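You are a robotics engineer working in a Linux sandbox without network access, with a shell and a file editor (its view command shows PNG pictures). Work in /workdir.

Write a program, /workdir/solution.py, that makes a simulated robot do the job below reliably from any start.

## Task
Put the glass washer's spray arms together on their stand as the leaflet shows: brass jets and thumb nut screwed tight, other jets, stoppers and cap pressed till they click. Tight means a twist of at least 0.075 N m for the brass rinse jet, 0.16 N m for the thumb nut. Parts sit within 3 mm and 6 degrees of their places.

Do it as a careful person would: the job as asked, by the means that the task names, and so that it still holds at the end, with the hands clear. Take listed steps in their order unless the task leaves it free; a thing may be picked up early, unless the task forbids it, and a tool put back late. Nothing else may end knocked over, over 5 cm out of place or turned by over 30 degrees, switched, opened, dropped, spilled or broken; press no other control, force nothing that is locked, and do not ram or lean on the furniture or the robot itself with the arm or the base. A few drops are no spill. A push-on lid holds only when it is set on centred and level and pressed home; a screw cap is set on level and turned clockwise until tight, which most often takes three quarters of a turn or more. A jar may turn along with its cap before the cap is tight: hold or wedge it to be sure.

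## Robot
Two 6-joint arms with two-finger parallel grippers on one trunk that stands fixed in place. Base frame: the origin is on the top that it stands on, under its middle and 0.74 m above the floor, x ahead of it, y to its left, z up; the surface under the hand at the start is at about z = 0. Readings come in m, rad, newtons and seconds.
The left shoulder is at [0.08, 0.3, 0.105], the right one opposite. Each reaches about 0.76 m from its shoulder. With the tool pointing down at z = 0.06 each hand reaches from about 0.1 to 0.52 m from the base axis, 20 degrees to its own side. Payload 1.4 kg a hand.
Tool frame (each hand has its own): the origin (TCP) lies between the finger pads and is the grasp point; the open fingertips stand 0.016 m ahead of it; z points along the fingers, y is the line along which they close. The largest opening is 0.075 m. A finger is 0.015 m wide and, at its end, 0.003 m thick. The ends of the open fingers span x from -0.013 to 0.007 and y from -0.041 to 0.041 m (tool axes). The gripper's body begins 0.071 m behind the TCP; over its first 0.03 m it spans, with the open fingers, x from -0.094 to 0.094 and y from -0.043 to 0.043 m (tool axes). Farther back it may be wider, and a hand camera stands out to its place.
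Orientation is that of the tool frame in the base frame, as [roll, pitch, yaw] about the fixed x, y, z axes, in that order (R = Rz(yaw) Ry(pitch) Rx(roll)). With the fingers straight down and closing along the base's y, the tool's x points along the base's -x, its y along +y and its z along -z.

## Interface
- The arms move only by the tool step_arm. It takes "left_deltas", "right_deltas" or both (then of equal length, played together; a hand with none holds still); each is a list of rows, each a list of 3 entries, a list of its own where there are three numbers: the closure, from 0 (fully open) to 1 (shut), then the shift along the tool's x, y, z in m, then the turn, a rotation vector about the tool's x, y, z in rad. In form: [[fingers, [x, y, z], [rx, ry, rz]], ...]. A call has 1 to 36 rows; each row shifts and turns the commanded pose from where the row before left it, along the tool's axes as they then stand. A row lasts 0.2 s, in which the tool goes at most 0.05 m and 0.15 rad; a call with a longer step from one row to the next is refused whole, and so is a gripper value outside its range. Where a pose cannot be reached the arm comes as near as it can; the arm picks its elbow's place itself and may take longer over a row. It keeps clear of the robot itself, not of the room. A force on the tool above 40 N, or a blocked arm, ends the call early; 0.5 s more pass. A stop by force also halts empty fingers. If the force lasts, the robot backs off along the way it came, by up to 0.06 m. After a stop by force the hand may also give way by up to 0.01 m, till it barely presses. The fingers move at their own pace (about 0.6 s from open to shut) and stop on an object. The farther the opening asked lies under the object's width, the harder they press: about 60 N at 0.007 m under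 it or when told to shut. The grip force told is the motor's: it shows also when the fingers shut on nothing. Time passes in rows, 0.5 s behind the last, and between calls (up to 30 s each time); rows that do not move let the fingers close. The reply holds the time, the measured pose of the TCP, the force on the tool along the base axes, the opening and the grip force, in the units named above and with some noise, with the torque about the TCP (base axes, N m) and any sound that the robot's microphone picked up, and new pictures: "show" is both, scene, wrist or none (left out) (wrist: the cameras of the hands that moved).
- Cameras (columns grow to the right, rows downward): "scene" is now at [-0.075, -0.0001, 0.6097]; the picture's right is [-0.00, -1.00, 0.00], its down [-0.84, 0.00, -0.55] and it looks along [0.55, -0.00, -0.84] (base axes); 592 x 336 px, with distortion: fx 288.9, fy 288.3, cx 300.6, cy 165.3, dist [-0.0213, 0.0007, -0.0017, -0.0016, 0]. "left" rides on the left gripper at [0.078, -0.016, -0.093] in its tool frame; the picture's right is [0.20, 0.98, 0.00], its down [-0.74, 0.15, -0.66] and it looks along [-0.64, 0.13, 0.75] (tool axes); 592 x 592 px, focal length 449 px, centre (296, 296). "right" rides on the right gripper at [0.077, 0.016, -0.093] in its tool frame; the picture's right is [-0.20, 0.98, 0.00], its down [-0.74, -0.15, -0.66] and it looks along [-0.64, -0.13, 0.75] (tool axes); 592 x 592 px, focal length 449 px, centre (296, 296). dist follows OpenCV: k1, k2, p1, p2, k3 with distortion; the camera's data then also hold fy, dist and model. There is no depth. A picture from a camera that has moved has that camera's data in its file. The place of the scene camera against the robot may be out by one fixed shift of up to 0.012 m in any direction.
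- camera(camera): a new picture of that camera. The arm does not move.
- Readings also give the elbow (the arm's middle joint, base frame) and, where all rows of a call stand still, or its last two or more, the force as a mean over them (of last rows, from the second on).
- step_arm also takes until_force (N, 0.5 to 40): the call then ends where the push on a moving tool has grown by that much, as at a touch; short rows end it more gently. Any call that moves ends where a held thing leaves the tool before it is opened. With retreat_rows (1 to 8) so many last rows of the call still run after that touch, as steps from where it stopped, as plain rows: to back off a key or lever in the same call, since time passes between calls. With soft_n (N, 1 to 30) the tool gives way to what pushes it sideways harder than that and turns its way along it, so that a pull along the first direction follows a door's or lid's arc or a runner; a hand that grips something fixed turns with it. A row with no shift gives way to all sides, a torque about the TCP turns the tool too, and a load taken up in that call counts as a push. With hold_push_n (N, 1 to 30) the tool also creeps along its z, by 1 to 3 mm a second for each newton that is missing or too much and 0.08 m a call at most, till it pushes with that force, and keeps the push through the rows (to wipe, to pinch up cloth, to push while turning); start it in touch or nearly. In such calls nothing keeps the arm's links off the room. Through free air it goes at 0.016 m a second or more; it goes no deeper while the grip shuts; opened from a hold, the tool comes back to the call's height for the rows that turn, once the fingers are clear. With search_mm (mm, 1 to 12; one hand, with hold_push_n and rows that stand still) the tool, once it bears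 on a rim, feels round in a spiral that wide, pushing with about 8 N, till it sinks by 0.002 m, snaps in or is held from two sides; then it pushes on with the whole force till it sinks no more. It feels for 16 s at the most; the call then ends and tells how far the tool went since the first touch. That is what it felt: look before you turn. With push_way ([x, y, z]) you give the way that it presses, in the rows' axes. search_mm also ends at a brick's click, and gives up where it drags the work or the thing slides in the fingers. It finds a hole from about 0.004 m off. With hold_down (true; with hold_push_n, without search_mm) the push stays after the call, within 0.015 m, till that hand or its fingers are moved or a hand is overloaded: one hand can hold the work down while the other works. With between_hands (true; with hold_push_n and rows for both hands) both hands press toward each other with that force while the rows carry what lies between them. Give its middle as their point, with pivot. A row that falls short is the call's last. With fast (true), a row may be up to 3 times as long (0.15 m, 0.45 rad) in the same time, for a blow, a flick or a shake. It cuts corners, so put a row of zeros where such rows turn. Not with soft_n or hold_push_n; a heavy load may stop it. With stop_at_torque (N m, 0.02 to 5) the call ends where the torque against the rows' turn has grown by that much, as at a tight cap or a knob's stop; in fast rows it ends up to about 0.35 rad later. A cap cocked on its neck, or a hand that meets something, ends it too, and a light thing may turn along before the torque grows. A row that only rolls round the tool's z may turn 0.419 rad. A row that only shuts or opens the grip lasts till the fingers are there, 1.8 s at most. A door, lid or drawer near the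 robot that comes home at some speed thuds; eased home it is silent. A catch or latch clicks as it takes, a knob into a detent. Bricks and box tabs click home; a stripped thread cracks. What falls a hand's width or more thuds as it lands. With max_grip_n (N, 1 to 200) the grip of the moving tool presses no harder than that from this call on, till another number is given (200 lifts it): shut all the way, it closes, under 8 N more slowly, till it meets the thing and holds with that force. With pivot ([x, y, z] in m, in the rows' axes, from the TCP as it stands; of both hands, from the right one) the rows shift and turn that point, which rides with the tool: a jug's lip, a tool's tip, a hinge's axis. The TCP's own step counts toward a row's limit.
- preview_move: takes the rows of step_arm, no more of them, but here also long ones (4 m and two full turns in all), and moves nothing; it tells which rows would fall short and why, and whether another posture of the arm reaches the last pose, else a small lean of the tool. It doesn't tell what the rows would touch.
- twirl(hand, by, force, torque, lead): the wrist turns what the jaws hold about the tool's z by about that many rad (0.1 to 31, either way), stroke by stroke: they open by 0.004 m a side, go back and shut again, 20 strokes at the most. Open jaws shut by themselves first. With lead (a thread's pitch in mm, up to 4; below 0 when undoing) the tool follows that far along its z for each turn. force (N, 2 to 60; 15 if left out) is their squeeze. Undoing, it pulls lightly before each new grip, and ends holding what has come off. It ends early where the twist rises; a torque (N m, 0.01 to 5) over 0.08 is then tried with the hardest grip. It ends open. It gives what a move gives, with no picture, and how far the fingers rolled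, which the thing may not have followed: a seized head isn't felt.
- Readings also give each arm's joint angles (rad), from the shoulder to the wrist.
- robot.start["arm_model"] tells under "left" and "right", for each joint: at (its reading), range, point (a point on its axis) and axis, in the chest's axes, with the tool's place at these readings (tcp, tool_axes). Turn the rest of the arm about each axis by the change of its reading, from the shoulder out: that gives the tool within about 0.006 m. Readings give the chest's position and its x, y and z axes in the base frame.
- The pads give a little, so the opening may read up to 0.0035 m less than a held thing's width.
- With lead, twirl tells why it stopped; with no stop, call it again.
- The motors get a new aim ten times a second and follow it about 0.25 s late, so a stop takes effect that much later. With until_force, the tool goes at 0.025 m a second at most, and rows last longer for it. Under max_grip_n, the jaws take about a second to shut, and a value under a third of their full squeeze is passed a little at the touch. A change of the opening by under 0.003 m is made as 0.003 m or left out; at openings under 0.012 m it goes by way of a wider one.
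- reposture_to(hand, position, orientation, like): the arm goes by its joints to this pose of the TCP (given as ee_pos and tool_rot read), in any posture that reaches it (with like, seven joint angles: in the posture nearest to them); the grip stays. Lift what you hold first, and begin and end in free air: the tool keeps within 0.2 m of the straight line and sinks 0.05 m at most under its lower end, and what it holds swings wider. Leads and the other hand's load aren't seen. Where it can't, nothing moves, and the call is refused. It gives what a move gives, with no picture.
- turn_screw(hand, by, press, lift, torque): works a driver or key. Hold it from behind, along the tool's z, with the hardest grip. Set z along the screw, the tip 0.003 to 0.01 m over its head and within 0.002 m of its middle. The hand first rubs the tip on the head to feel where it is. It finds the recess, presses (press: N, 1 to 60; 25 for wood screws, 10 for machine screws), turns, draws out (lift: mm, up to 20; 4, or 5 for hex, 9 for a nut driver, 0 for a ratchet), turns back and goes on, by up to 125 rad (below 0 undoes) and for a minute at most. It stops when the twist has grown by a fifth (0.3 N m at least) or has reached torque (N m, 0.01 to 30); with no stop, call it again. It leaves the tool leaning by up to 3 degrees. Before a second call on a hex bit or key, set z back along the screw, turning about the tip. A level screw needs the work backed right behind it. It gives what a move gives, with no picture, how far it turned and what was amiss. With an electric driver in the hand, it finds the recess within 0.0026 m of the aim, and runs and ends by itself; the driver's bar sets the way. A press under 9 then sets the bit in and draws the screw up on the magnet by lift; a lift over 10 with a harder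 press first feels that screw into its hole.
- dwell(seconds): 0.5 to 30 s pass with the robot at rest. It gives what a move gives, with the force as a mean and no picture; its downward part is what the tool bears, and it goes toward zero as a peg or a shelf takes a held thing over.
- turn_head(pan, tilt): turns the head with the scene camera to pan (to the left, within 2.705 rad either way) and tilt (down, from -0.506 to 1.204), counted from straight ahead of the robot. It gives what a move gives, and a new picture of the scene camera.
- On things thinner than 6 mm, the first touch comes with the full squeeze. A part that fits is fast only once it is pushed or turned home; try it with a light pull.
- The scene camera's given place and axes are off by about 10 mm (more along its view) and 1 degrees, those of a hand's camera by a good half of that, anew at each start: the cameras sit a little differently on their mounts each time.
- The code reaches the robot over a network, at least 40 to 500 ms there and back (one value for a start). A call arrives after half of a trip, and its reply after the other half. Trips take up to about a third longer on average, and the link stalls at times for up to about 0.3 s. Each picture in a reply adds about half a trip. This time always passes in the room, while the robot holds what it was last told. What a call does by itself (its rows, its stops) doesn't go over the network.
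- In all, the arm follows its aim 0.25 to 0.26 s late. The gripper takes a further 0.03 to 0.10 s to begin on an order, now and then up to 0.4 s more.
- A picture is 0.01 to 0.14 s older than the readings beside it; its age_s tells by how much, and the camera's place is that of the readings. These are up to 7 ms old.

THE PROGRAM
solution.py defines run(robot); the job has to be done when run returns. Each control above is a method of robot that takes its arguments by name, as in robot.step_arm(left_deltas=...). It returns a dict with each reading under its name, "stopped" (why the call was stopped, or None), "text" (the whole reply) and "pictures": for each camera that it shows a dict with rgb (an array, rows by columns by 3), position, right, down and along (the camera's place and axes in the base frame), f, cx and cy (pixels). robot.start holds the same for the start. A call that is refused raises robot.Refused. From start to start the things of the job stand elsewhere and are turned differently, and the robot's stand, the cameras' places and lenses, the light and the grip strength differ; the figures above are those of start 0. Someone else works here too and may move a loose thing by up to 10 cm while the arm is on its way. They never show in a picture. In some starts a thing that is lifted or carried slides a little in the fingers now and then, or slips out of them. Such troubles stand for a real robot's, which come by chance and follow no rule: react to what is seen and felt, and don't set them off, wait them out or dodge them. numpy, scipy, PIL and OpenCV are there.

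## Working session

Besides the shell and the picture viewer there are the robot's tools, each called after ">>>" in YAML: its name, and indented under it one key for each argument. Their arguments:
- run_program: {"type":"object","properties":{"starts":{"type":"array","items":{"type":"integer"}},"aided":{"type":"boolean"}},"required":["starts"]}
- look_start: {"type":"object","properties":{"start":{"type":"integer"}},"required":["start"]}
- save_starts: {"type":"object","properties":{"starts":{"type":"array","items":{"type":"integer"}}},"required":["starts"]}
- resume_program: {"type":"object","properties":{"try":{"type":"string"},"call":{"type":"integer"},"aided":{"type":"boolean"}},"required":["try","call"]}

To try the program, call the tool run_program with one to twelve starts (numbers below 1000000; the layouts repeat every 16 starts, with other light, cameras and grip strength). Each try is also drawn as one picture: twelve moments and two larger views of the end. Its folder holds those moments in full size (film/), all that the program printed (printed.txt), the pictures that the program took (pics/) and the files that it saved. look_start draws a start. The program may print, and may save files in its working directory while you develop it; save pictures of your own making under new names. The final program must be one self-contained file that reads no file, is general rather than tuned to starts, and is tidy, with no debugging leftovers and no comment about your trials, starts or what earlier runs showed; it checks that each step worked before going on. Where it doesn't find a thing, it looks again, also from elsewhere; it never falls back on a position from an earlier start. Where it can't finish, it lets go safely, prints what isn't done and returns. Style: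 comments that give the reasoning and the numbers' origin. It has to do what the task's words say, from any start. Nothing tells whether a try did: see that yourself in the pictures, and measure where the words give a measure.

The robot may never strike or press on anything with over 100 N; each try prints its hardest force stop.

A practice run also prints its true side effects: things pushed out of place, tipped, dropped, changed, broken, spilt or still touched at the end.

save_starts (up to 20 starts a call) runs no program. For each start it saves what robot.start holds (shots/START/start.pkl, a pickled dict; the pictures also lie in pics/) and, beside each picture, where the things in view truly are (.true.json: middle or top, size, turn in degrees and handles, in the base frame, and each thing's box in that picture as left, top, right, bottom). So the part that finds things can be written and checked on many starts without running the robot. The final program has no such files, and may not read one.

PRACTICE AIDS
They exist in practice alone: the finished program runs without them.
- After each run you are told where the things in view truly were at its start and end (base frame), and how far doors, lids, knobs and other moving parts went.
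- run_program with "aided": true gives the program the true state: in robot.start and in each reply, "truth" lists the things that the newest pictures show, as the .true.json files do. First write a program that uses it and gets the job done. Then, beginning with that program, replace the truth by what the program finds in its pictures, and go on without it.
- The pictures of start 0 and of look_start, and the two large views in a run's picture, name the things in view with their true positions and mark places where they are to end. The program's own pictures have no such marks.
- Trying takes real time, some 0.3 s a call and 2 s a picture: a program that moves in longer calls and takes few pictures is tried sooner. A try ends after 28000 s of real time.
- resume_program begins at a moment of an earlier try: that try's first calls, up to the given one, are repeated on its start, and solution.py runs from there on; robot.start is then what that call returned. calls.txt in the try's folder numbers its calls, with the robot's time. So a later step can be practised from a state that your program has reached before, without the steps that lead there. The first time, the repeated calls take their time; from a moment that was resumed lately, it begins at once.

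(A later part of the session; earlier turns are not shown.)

```bash
cd /workdir && ls && wc -l src/* dev/*.py && cat build.sh && cat src/80_job.py
```

```text
__pycache__
build.sh
dev
pics
runs
shots
solution.py
src
start0
tmp
   240 src/10_geometry.py
   120 src/20_things.py
   194 src/30_vision.py
    67 src/40_chain.py
   243 src/50_arm.py
   359 src/60_world.py
   142 src/70_hands.py
   107 src/75_plan.py
   147 src/80_job.py
    29 dev/a1.py
    26 dev/a2.py
    35 dev/a3.py
    34 dev/a4.py
    26 dev/a5.py
    18 dev/a6.py
    39 dev/a7.py
    21 dev/b1.py
    25 dev/b2.py
    79 dev/base.py
    18 dev/crop.py
    21 dev/d1.py
    19 dev/d2.py
    22 dev/d3.py
    49 dev/dims.py
    41 dev/dims2.py
    23 dev/dims3.py
    19 dev/e1.py
    21 dev/e2.py
    38 dev/e3.py
    32 dev/e4.py
     5 dev/ed.py
    18 dev/exp.py
    16 dev/f1.py
    42 dev/f2.py
    20 dev/f3.py
    11 dev/f4.py
    22 dev/f5.py
    27 dev/f6.py
     5 dev/f7.py
    14 dev/f8.py
     5 dev/f9.py
    16 dev/fake.py
     7 dev/g1.py
    10 dev/g2.py
  1619 dev/lib.py
   341 dev/lib0.py
     6 dev/m.py
    46 dev/models.py
    59 dev/tail.py
    14 dev/util.py
   196 dev/vis.py
  4753 total
#!/bin/sh
# ./build.sh: lib.py only; ./build.sh dev: solution.py = sections + dev/tail.py + dev/exp.py; ./build.sh final: sections only
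cd /workdir; cat src/*.py > dev/lib.py
[ "$1" = final ] && cp dev/lib.py solution.py
[ "$1" = dev ] && cat dev/lib.py dev/tail.py dev/exp.py > solution.py
python3 -m py_compile dev/lib.py solution.py


# ---------------------------------------------------------------- the job

class Job(Hands):
    def __init__(self, robot):
        super().__init__(robot)
        self.planner = Planner(self.world)

    def grasp_for(self, arm, thing, after):
        """The best tool pose on a part, given what each hold costs later. The present attitude is a little preferred."""
        poses = thing.pose @ holds(thing.kind)[2]
        cost = self.planner.taking(arm, thing) + after + .4 * norm(offset(poses, arm.pose)[..., 3:], axis=-1)
        if not np.isfinite(cost.min()):
            raise Setback(f'no hold on the {thing.kind.name} will do')
        return holds(thing.kind)[2][np.unravel_index(cost.argmin(), cost.shape)]

    def look_at(self, arm, thing):
        """The part as it turns out to lie in a new picture."""
        view = self.look(arm, thing.middle)
        found = [other for other in self.world.loose(thing.kind) if norm(other.middle - thing.middle) < .02]
        if not found:
            raise Setback(f'no {thing.kind.name} lies there')
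        found = min(found, key=lambda other: norm(other.middle - thing.middle))
        if found is not thing and found.pose[:3, 2] @ thing.pose[:3, 2] < .95:
            raise Setback(f'the {thing.kind.name} lies otherwise')
        return found

    def pick(self, arm, thing, after):
        kind, world = thing.kind, self.world

        def over(height):
            """The grasp, raised till the pads are that far above the part."""
            top = thing.dots[norm(thing.dots - thing.middle, axis=1) < .03, 2].max()
            return raised(thing.pose @ hold, top + height - apply(thing.pose @ hold, PAD)[2])

        hold = self.grasp_for(arm, thing, after)
        for height in .03, .022, .022:
            self.travel(arm, over(height), kind.width + ROOM)
            say('arrived', (offset(arm.pose, over(height)) * SC).round(1))
            thing = self.look_at(arm, thing)
            hold = self.grasp_for(arm, thing, after)
            miss = offset(over(height), arm.pose)
            if norm(miss[:2]) < 10 * MM and norm(miss[3:]) < .3:
                break
        goal = thing.pose @ hold
        arm.move(over(.013), raised(goal, .5 * MM), pace=.01)
        say('at grasp', (offset(arm.pose, goal) * SC).round(1), arm.force)
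        arm.settle(apply(goal, PAD), PAD, 2.2 * MM, 1.5 * MM)
        say('at grasp', (offset(arm.pose, goal) * SC).round(1), arm.force)
        arm.set_opening(0)
        say('width', arm.width, arm.reply[arm.hand + '_grip_force'])
        if not -4.5 * MM < arm.width - kind.width < 3 * MM:
            raise Setback(f'the fingers missed the {kind.name}')
        # The pads centre the part and turn its axis square to them.
        held = inv(arm.pose) @ thing.pose
        square = rot(np.cross(held[:3, 2], unit(held[:3, 2] * [1, 0, 1]))) @ held[:3, :3]
        arm.held = Thing(kind, frame(square, apply(held, kind.grips[0] * UP) * [1, 0, 1] - kind.grips[0] * square[:, 2]))
        arm.held.doubt = spread((1, .15, 1), (.7, 3, 1 if kind.long else 8))
        world.forget(thing)

    def aim(self, arm, seat, turn, rise):
        """The tool pose that has the held part this far above its seat, turned so about its axis."""
        return seat.pose @ frame(rot(np.multiply.outer(turn, UP)), np.multiply.outer(rise, UP)) @ inv(arm.held.pose)

    def bring(self, arm, seat):
        """Brings the held part over its seat. Returns its turn there and the height at which to let go."""
        turns = np.array([0, np.pi]) if seat.kind.long else np.arange(48) * 7.5 * DEG
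        cost, rises = self.planner.putting(arm, seat, self.aim(arm, seat, turns, 0))
        say('put cost', cost.min(), rises[cost.argmin()])
        if not np.isfinite(cost.min()):
            raise Setback('this hold will not do')
        turn = turns[cost.argmin()]
        self.travel(arm, self.aim(arm, seat, turn, seat.clear + HOVER), lift=.025)
        say('arrived', (offset(arm.pose, self.aim(arm, seat, turn, seat.clear + HOVER)) * SC).round(1))
        self.look(arm)
        return turn, rises[cost.argmin()]

    def thread_in(self, arm, seat, turn, rise):
        """Lines the held part up just over its seat and lowers it till it is that far above it, or has gone in 9 mm."""
        gap, rise = 3 * MM, max(rise, seat.depth - 9 * MM)
        heights = [seat.clear + 5 * MM] * (seat.clear > seat.depth) + [seat.depth + gap]
        for attempt in range(5):
            arm.move(*self.aim(arm, seat, np.full(len(heights), turn), np.array(heights)), pace=.008)
            say('moved', (offset(arm.pose, self.aim(arm, seat, turn, heights[-1])) * SC).round(1))
            for _ in range(3):
                # The shoulder alone closes the gap, on a slightly slanting arc.
                point = arm.held.pose[:3, 3]
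                rate = (lever(arm.pose[:3, :3] @ point) @ arm.chain.rates(arm.q)[1])[:3, 1]
                arm.settle(apply(seat.pose, seat.depth * UP) + rate / rate[2] * gap, point, .75 * MM, 1.5 * MM)
                self.look(arm)
                miss = apply(arm.pose, arm.held.pose[:3, 3]) - apply(seat.pose, seat.depth * UP)
                say('miss', (miss - rate / rate[2] * miss[2]) * 1000, miss[2] * 1000)
                if norm(miss - rate / rate[2] * miss[2]) < 1.1 * MM:
                    break
            inside = arm.angles - np.eye(6)[1] * (miss[2] + 2 * MM) / rate[2]
            arm.go([inside, *arm.way(arm.pose_at(inside), self.aim(arm, seat, turn, rise))], .005, free=False)
            say('down', (offset(arm.pose, self.aim(arm, seat, turn, rise)) * SC).round(1), arm.force)
            if self.short_of(arm, seat) < seat.depth - 4 * MM:
                return
            heights = heights[-1:]
        raise Setback(f'the {seat.kind.name} does not go in')

    def short_of(self, arm, seat):
        """How far the held part still is above its seat."""
        return (inv(seat.pose) @ arm.pose @ arm.held.pose)[2, 3]

    def let_go(self, arm, seat, turn, away=None):
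        thing, arm.held = Thing(seat.kind, seat.pose @ frame(rot(turn * UP))), None
        arm.set_opening(seat.kind.width + .7 * ROOM)
        self.world.loosen(self.world.stand, spread((1, 1, 0), (0, 0, .4)))
        self.world.attach(thing, seat.host, spread((.3, .3, 1), (.4, .4, .6)))
        arm.move(raised(arm.pose, .025) if away is None else away)
        view = self.look(arm)
        say('placed', (offset(thing.pose, seat.pose) * SC).round(1), 'z %.1f' % (1000 * (inv(self.world.stand.pose) @ thing.pose)[2, 3]), view.fits[thing].score if thing in view.fits else None)
        return thing

    def slip_on(self, arm, seat):
        turn, rise = self.bring(arm, seat)
        top = arm.pose
        self.thread_in(arm, seat, turn, rise)
        if self.short_of(arm, seat) > rise + 3 * MM:
            arm.move(self.aim(arm, seat, turn, rise), pace=.008, free=False)
            say('down', (offset(arm.pose, self.aim(arm, seat, turn, rise)) * SC).round(1), arm.force)
        return self.let_go(arm, seat, turn, raised(top, -5 * MM))

    def press_on(self, arm, seat):
        turn, _ = self.bring(arm, seat)
        arm.heard = ''
        self.thread_in(arm, seat, turn, 0)
        rest = arm.command
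        for force in 10, 15, 20, 25, 30, 35:
            arm.lead(rest + np.outer([.5, 1, 1, 1, .5, 0], arm.load(force)))
            say('pressed', force, self.short_of(arm, seat) * 1000, arm.force, arm.heard)
            if 'snap' in arm.heard:
                break
        return self.let_go(arm, seat, turn)

    def fetch(self, seat):
        for _ in range(4):
            try:
                thing, arm, after, goal = self.planner.choose(self.world.loose(seat.kind), seat)
                say('plan', desc(thing), arm.hand, goal.how)
                self.pick(arm, thing, after)
                return arm
            except Setback as trouble:
                say('setback', trouble)
```

```bash
cd /workdir && cat src/10_geometry.py src/20_things.py
```

```text
"""Puts the glass washer's spray arms together on their stand."""
import functools
import itertools

import cv2
import numpy as np
from numpy.linalg import inv, norm
from scipy.linalg import block_diag
from scipy.spatial import ConvexHull, cKDTree
from scipy.spatial.transform import Rotation

cv2.setNumThreads(1)
MM, DEG = 1e-3, np.pi / 180
EX, EY, UP = np.eye(3)


# ---------------------------------------------------------------- poses and shapes

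def rot(vector):
    """Rotation matrix of a rotation vector, or of many."""
    vector = np.asarray(vector, float)
    return Rotation.from_rotvec(vector.reshape(-1, 3)).as_matrix().reshape(vector.shape + (3,))


def turn_of(R):
    """Rotation vector of a rotation matrix, or of many."""
    return Rotation.from_matrix(R.reshape(-1, 3, 3)).as_rotvec().reshape(R.shape[:-1])


def frame(R=np.eye(3), p=(0, 0, 0)):
    M = np.zeros(np.broadcast_shapes(np.shape(R)[:-2], np.shape(p)[:-1]) + (4, 4))
    M[..., :3, :3], M[..., :3, 3], M[..., 3, 3] = R, p, 1
    return M


def apply(M, points):
    return points @ np.swapaxes(M[..., :3, :3], -1, -2) + (M[..., None, :3, 3] if M.ndim > 2 else M[:3, 3])


def nudge(M, step):
    """The pose shifted by step[:3] and turned about its own origin by step[3:], in the outer axes."""
    step = np.asarray(step, float)
    return frame(rot(step[..., 3:]) @ M[..., :3, :3], M[..., :3, 3] + step[..., :3])


def offset(A, B):
    """The step for which nudge(B, step) is A."""
    turn = turn_of(A[..., :3, :3] @ np.swapaxes(B[..., :3, :3], -1, -2))
    return np.concatenate([A[..., :3, 3] - B[..., :3, 3], turn], -1)


def raised(M, height):
    return frame(M[..., :3, :3], M[..., :3, 3] + np.multiply.outer(height, UP))


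def unit(v):
    return v / np.maximum(norm(v, axis=-1, keepdims=True), 1e-12)


def heading(angle):
    return np.stack([np.cos(angle), np.sin(angle), np.zeros_like(angle)], -1)


def lever(arm):
    """Turns a small shift and turn about one point into those about a point `arm` away from it."""
    L = np.eye(6)
    L[:3, 3:] = np.cross(arm, np.eye(3))
    return L


def spread(shift, turn):
    """Covariance of a pose from standard deviations in mm and degrees (one number or three each)."""
    return np.diag(np.r_[np.broadcast_to(shift, 3) * MM, np.broadcast_to(turn, 3) * DEG] ** 2)


def along(starts, spans, step):
    """Points every `step` along straight pieces, and the direction at each."""
    counts = np.maximum(1, np.round(norm(spans, axis=1) / step)).astype(int)
    piece = np.repeat(np.arange(len(counts)), counts)
    share = (np.arange(len(piece)) - (np.cumsum(counts) - counts)[piece] + .5) / counts[piece]
    return starts[piece] + share[:, None] * spans[piece], unit(spans)[piece]


class Lathe:
    """A turned shape: its closed (radius, height) profile in mm, going out, up and in again.

    The circles at the corners listed in `smooth` show in a picture only as part of the silhouette.
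    """

    def __init__(self, profile, at=(0, 0, 0), smooth=()):
        self.profile, self.at, self.smooth = np.array(profile, float) * MM, np.array(at, float) * MM, smooth
        self.spans = np.roll(self.profile, -1, 0) - self.profile
        self.normals = unit(self.spans[:, ::-1] * [1, -1])
        self.off_axis = 2 * self.profile[:, 0] + self.spans[:, 0] > 0
        ring = heading(np.arange(12) * 30 * DEG)
        self.corners = np.vstack([r * ring + z * UP for r, z in self.profile]) + self.at

    def edges(self, eye, step):
        eye = eye - self.at
        points, ways = [], []
        for i, (r, z) in enumerate(self.profile):
            if r > 0:
                out = heading(np.linspace(0, 2 * np.pi, max(10, int(2 * np.pi * r / step)), endpoint=False))
                a, b = (nr * (out @ eye - r) + nz * (eye[2] - z) > 0 for nr, nz in self.normals[[i - 1, i]])
                out = out[a ^ b if i in self.smooth else a | b]
                points.append(r * out + z * UP)
                ways.append(out[:, [1, 0, 2]] * [-1, 1, 0])
            nr, nz = self.normals[i]
            grazing = (r - nz / nr * (eye[2] - z)) / max(np.hypot(*eye[:2]), 1e-9) if nr > .05 else 1
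            if abs(grazing) < 1:
                p, d = along(self.profile[[i]], self.spans[[i]], step)
                for out in heading(np.arctan2(eye[1], eye[0]) + np.arccos(grazing) * np.array([1, -1])):
                    points.append(p @ [out, UP])
                    ways.append(d @ [out, UP])
        return np.vstack(points) + self.at, np.vstack(ways)

    def hides(self, points, rays):
        """Whether each ray meets one of the cones that make up the surface."""
        o, v = (points - self.at).T[:, :, None], rays.T[:, :, None]
        (r, z), (dr, dz) = self.profile[self.off_axis].T, self.spans[self.off_axis].T
        dz = np.where(np.abs(dz) < 1e-6, 1e-6, dz)
        r0, rv = r + dr / dz * (o[2] - z), dr / dz * v[2]
        a, b = v[0] ** 2 + v[1] ** 2 - rv ** 2, o[0] * v[0] + o[1] * v[1] - r0 * rv
        disc = b * b - a * (o[0] ** 2 + o[1] ** 2 - r0 ** 2)
        t = (np.sqrt(np.maximum(disc, 0)) * [[[1]], [[-1]]] - b) / a
        share = (o[2] + t * v[2] - z) / dz
        return ((disc > 0) & (t > .6 * MM) & (share >= 0) & (share <= 1)).any((0, 2))

    def dots(self, step):
        return np.vstack([r * heading(np.linspace(0, 2 * np.pi, int(7 * r / step) + 2)[1:]) + z * UP
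                          for r, z in along(self.profile, self.spans, step / 2)[0]]) + self.at


class Block:
    """The convex hull of corners given in mm. Of a plain one only the silhouette shows."""

    def __init__(self, corners, plain=False):
        hull = ConvexHull(np.array(corners, float) * MM)
        planes, self.corners = hull.equations, hull.points[hull.vertices]
        ribs = np.array([(*np.delete(face, k), i, j) for i, face in enumerate(hull.simplices)
                         for k, j in enumerate(hull.neighbors[i]) if j > i and planes[i, :3] @ planes[j, :3] < .9999])
        self.starts = hull.points[ribs[:, 0]]
        self.spans = hull.points[ribs[:, 1]] - self.starts
        self.sides = planes[ribs[:, 2:]]
        self.smooth = plain | (self.sides[:, :, :3].prod(1).sum(1) > .8)
        self.planes, self.faces = np.unique(planes.round(6), axis=0), hull.points[hull.simplices]

    def edges(self, eye, step):
        a, b = (self.sides @ np.r_[eye, 1] > 0).T
        shown = np.where(self.smooth, a ^ b, a | b)
        return along(self.starts[shown], self.spans[shown], step)

    def hides(self, points, rays):
        rate = rays @ self.planes[:, :3].T + 1e-12
        t = -(points @ self.planes[:, :3].T + self.planes[:, 3] + .1 * MM) / rate
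        return np.where(rate > 0, t, np.inf).min(1) > np.maximum(np.where(rate < 0, t, -np.inf).max(1), 0)

    def dots(self, step):
        a, b, c = self.faces.transpose(1, 0, 2)
        faces = np.repeat(self.faces, (norm(np.cross(b - a, c - a), axis=1) / step ** 2 / 3).astype(int), 0)
        inner = np.einsum('nk,nki->ni', np.random.default_rng(0).dirichlet([1, 1, 1], len(faces)), faces)
        return np.vstack([self.corners, along(self.starts, self.spans, step)[0], inner])


class Wire:
    """A line through points given in mm."""

    def __init__(self, corners):
        self.corners = np.array(corners, float) * MM

    def edges(self, eye, step):
        return along(self.corners[:-1], np.diff(self.corners, axis=0), step)

    def hides(self, points, rays):
        return np.zeros(len(points), bool)

    def dots(self, step):
        return self.edges(None, step)[0]


def box(xs, ys, zs, plain=False):
    return Block(list(itertools.product(xs, ys, zs)), plain)


def tube(radius, low, high, bore=0, at=(0, 0, 0)):
    return Lathe([(bore, low), (radius, low), (radius, high), (bore, high)], at)


class Body:
    """Several shapes as one. `dots` are points about `step` apart on its surface, `few_dots` some of them."""

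    def __init__(self, shapes, step=3.5 * MM):
        self.shapes, self.corners = shapes, np.vstack([shape.corners for shape in shapes])
        self.middles = np.array([shape.corners.mean(0) for shape in shapes])
        self.radii = np.array([norm(shape.corners - m, axis=1).max() for shape, m in zip(shapes, self.middles)])
        self.middle = (self.corners.min(0) + self.corners.max(0)) / 2
        self.radius = norm(self.corners - self.middle, axis=1).max()
        self.long = bool(self.radius > .05)
        dots = np.vstack([shape.dots(step) for shape in shapes])
        self.dots, self.few_dots = (dots[np.unique((dots / cell).round(), axis=0, return_index=True)[1]]
                                    for cell in (step, 9 * MM))

    def hides(self, points, eye):
        rays, hidden = unit(eye - points), np.zeros(len(points), bool)
        apart = self.middles[:, None] - points
        near = (apart ** 2).sum(2) - np.maximum((apart * rays).sum(2), 0) ** 2 < self.radii[:, None] ** 2
        for shape, some in zip(self.shapes, near):
            if some.any():
                hidden[some] |= shape.hides(points[some], rays[some])
        return hidden

    def outline(self, eye, step):
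        """Points on the edges that can be seen from `eye`, and the edge's direction at each."""
        points, ways = map(np.vstack, zip(*(shape.edges(eye, step) for shape in self.shapes)))
        seen = ~self.hides(points, eye)
        return points[seen], ways[seen]


class Thing:
    """A body at a pose. `score` is how well it fitted in the closest picture so far, at `scale` pixels a metre."""

    def __init__(self, kind, pose):
        self.kind, self.pose, self.score, self.scale = kind, pose, 0, 0

    @property
    def middle(self):
        return apply(self.pose, self.kind.middle)

    @property
    def dots(self):
        return apply(self.pose, self.kind.dots)

    def correct(self, change):
        self.pose = nudge(self.pose, change)

    def hides(self, points, eye):
        back = inv(self.pose)
        return self.kind.hides(apply(back, points), apply(back, eye))


# ---------------------------------------------------------------- the things, in mm as measured in close pictures

class Part(Body):
    """A kind of part. Its origin is the middle of its underside and z is its axis.

    width is what the fingers span and grips are the heights on the axis where the pads may take it. hue is
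    the logarithm of red and of blue over green, and shade the range of the logarithm of its brightness over
    the table's. A shiny part takes on the hue of what it stands on. weight is in newtons, from the arm's sag.
    """

    def __init__(self, name, shapes, width, grips, hue=(0, 0), shade=(-3, 1), shiny=False, weight=0):
        super().__init__(shapes)
        self.name, self.width, self.grips = name, width * MM, np.array(grips) * MM
        self.hue, self.hue_range, self.shade, self.weight = np.array(hue), .65 if shiny else .28, shade, weight
        self.height = self.corners[:, 2].max()
        self.hull = box(*zip(self.corners.min(0) / MM, self.corners.max(0) / MM))


def collar(radius, height):
    """A piece that goes on the spindle, with its chamfered bore."""
    return Lathe([(8.3, 0), (radius, 0), (radius, height), (8.3, height), (7.45, height - .85), (7.45, .85)],
                 smooth=(0, 3))


def spray_arm(hub, length, width, rounding, bevel, top, nipple, nipples):
    """The shapes of an arm along x; length and width are halves, nipple is (radius, top)."""
    plan = [(15, width)] + [(length - rounding * (1 - np.sin(a)), width - rounding * (1 - np.cos(a)))
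                            for a in np.arange(4) * 30 * DEG]
    levels = (bevel, 3), (0, 3 + bevel), (0, top - bevel), (bevel, top)
    r, z = nipple
    shapes = [collar(*hub)]
    for end in 1, -1:
        shapes.append(Block([(end * (x - inset), side * (y - inset), level)
                             for x, y in plan for side in (1, -1) for inset, level in levels], plain=True))
        shapes += [Lathe([(0, top), (r, top), (r, z - 1.4), (r - 1.4, z), (r / 2, z), (0, z)], (end * x, 0, 0), (1, 2))
                   for x in nipples]
    return shapes


def fork(across, outer, inner, seat, top, at):
    """The two tapered ears of one of the stand's forks, `at` from the spindle; they part along x or along y."""
    ear = (inner, seat), (outer, seat), (outer, top), (outer - 1, top), (inner, top - 5)
    return [Block([((side * u, at + d) if across == 'x' else (at + d, side * u)) + (z,)
                   for u, z in ear for d in (-4.6, 4.6)], plain=True) for side in (1, -1)]


def stand_shapes():
    """The low forks lie on x and the tall ones on y."""
    shapes = [box((-145, 145), (-28, 28), (0, 8)),
              Lathe([(0, 8), (15.5, 8), (15.5, 26.4), (7, 26.4), (7, 122.2), (5.5, 123.7), (3.9, 123.7), (3.9, 147),
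                     (2.9, 148), (0, 148)])]
    for end in 1, -1:
        low, tall = end * 92.2 + np.array([-4.6, 4.6]), end * 85.3 + np.array([-4.6, 4.6])
        shapes += [box((-27, 27), (end * 28, end * 135), (0, 8)), box(low, (-20.2, 20.2), (8, 38.3), True),
                   box((-7.5, 7.5), tall, (8, 91.9), True), box((-13.2, 13.2), tall, (91.9, 96.8), True)]
        shapes += fork('y', 20.2, 16, 38.3, 49.6, end * 92.2) + fork('x', 13.2, 9, 96.8, 107.6, end * 85.3)
    return shapes


def arm_board_shapes():
    """Four pegs, and two cradles for each arm."""
    shapes = [tube(4.9, 8, 13.4, at=(x, -95.3, 0)) for x in (101, 25, -40, -105)]
    for x, (y, half) in itertools.product((-88.5, 88.5), ((80.5, 19.2), (-10, 12.4))):
        shapes.append(box((x - 3.4, x + 3.4), (y - half, y + half), (8, 19.7), True))
        shapes += [box((x - 3.4, x + 3.4), (y + side * half, y + side * (half - 2.6)), (19.7, 25), True)
                   for side in (1, -1)]
    return shapes


def rounded(half_x, half_y, radius, z):
    turn = np.arange(4) * 30 * DEG
    quarter = np.c_[half_x - radius * (1 - np.cos(turn)), half_y - radius * (1 - np.sin(turn)), np.full(4, z)]
    half = np.vstack([quarter, quarter[::-1] * [-1, 1, 1]])
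    return np.vstack([half, half * [-1, -1, 1], half[:1]])


JET_SHAPES = [Lathe([(0, 9), (5.2, 9), (5.2, 0), (9, 0), (9, 13.6), (1.9, 16.8), (0, 16.8)])]
BLUE_JET = Part('blue jet', JET_SHAPES, 18, (7.5, 9.5), (-.4, .52))
ORANGE_JET = Part('orange jet', JET_SHAPES, 18, (7.5, 9.5), (.6, -.57))
CAP = Part('red cap', [Lathe([(0, 9), (4.5, 9), (4.5, 0), (9, 0), (9, 12.5), (6.25, 14.8), (0, 16)], smooth=(5,))],
           18, (7.5, 9.5), (1, -.08))
STOPPER = Part('stopper', [Lathe([(0, 0), (4.5, 0), (5.9, 1.4), (5.9, 9), (11, 9), (11, 20), (9.5, 21.5), (0, 21.5)],
                                 smooth=(2,))], 22, (13.5, 16.5, 18), shade=(-4, -.7))
BRASS_JET = Part('brass jet', [Block([9.8 * heading(a) + z * UP for a in np.arange(6) * 60 * DEG for z in (0, 10.9)]),
                               Lathe([(0, 10.9), (7.7, 10.9), (7.7, 14), (4, 18), (1, 18), (1, 14), (0, 14)],
                                     smooth=(2,)),
                               Lathe([(0, 0), (4.5, 0), (4.5, .1), (0, .1)])], 17, (7.5, 9), (.2, -.55))
RING = Part('ring', [collar(16, 8.8)], 32, (7, 8.5, 10), shade=(-.7, 1))
SLEEVE = Part('sleeve', [collar(13.55, 22)], 27, (8, 11, 14), shiny=True, weight=.5)
NUT = Part('thumb nut', [Lathe([(5.2, 0), (16.4, 0), (16.4, 14), (5.2, 14), (4.2, 13), (4.2, 1)], smooth=(0, 3))],
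           33, (7.5, 9.5), shiny=True, weight=.5)
WASH_NIPPLES, RINSE_NIPPLES, END_HOLE = (52.3, 78.5, 104.7), (58.5, 114.1), 130.6
WASH_ARM = Part('wash arm', spray_arm((21, 25.4), 145.3, 15, 13.7, 1, 17.6, (4.9, 26.9), WASH_NIPPLES)
                + [Wire(6.7 * heading(np.arange(19) * 20 * DEG) + [x, 0, 17.6]) for x in (END_HOLE, -END_HOLE)],
                42, (12, 17, 21), weight=1.4)
RINSE_ARM = Part('rinse arm', spray_arm((16.9, 18.6), 128.4, 7.6, 3, 2.2, 16.8, (3.95, 24.8), RINSE_NIPPLES),
                 34, (9, 12, 15), weight=1.2)
STAND = Body(stand_shapes())
BOARD_HALF, BOARD_TOP = np.array([.15, .13]), 8 * MM
BOARD = box((-150, 150), (-130, 130), (0, 8), True)
ARM_FIXTURES = Body(arm_board_shapes())
JET_FIXTURES = Body([tube(10.4, 8, 18.5, 6.7, (-104.8, y, 0)) for y in (30.2, 90.4)])
ARM_BOARD, JET_BOARD = (Body([BOARD] + fixtures.shapes, 20 * MM) for fixtures in (ARM_FIXTURES, JET_FIXTURES))
TUB = Body([Block(np.vstack([rounded(145, 110, 15, 85), rounded(130, 97, 15, 0)]))], 10 * MM)
LEAFLET = Body([Block([(x + d, y, z) for x, z in ((0, 1), (136, 270)) for y in (-211, 211) for d in (0, 1)]),
                Wire([(4, -200, 10), (4, 200, 10)])], 12 * MM)

# A finger in the tool's axes, with y counted from its pad. It is flat towards +x and flares out towards -x.
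FINGER = [[(x, y, z) for xs, thick, z in levels for x in xs for y in (0, thick)] for levels in (
    (((-4, 7), 2.8, 16), ((-30, 7), 7.6, -11)), (((-30, 7), 7.6, -11), ((-62, 7), 22, -45)),
    (((-90, 7), 24, -45), ((-90, 7), 24, -67)))]
FINGERS = [Body([Block(np.array(piece) * [1, side, 1]) for piece in FINGER], 20 * MM) for side in (1, -1)]
FINGER_BACK = [(7, 0, 16), (-3.96, 0, 16), (-16.57, .11, 2.42), (-51.83, 2.49, -36)]
FINGER_SIDE = [(7, 0, 16), (7, 2.8, 16), (7, 7.58, -11.16), (7, 23.28, -49)]
RAIL = Body([box((-89, 7), (-44, 44), (-86, -58))], 20 * MM)
MOTOR = Block([31 * heading(a) + [-44, 0, z] for a in np.arange(8) * 45 * DEG for z in (-86, -205)])
ROBOT = [Thing(Body([tube(radius, 0, top)], 12 * MM), frame(p=at))  # the head's post and the arms' feet
         for radius, top, at in ((60, 400, (0, 0, 0)), (50, 150, (.06, .3, 0)), (50, 150, (.06, -.3, 0)))]
```

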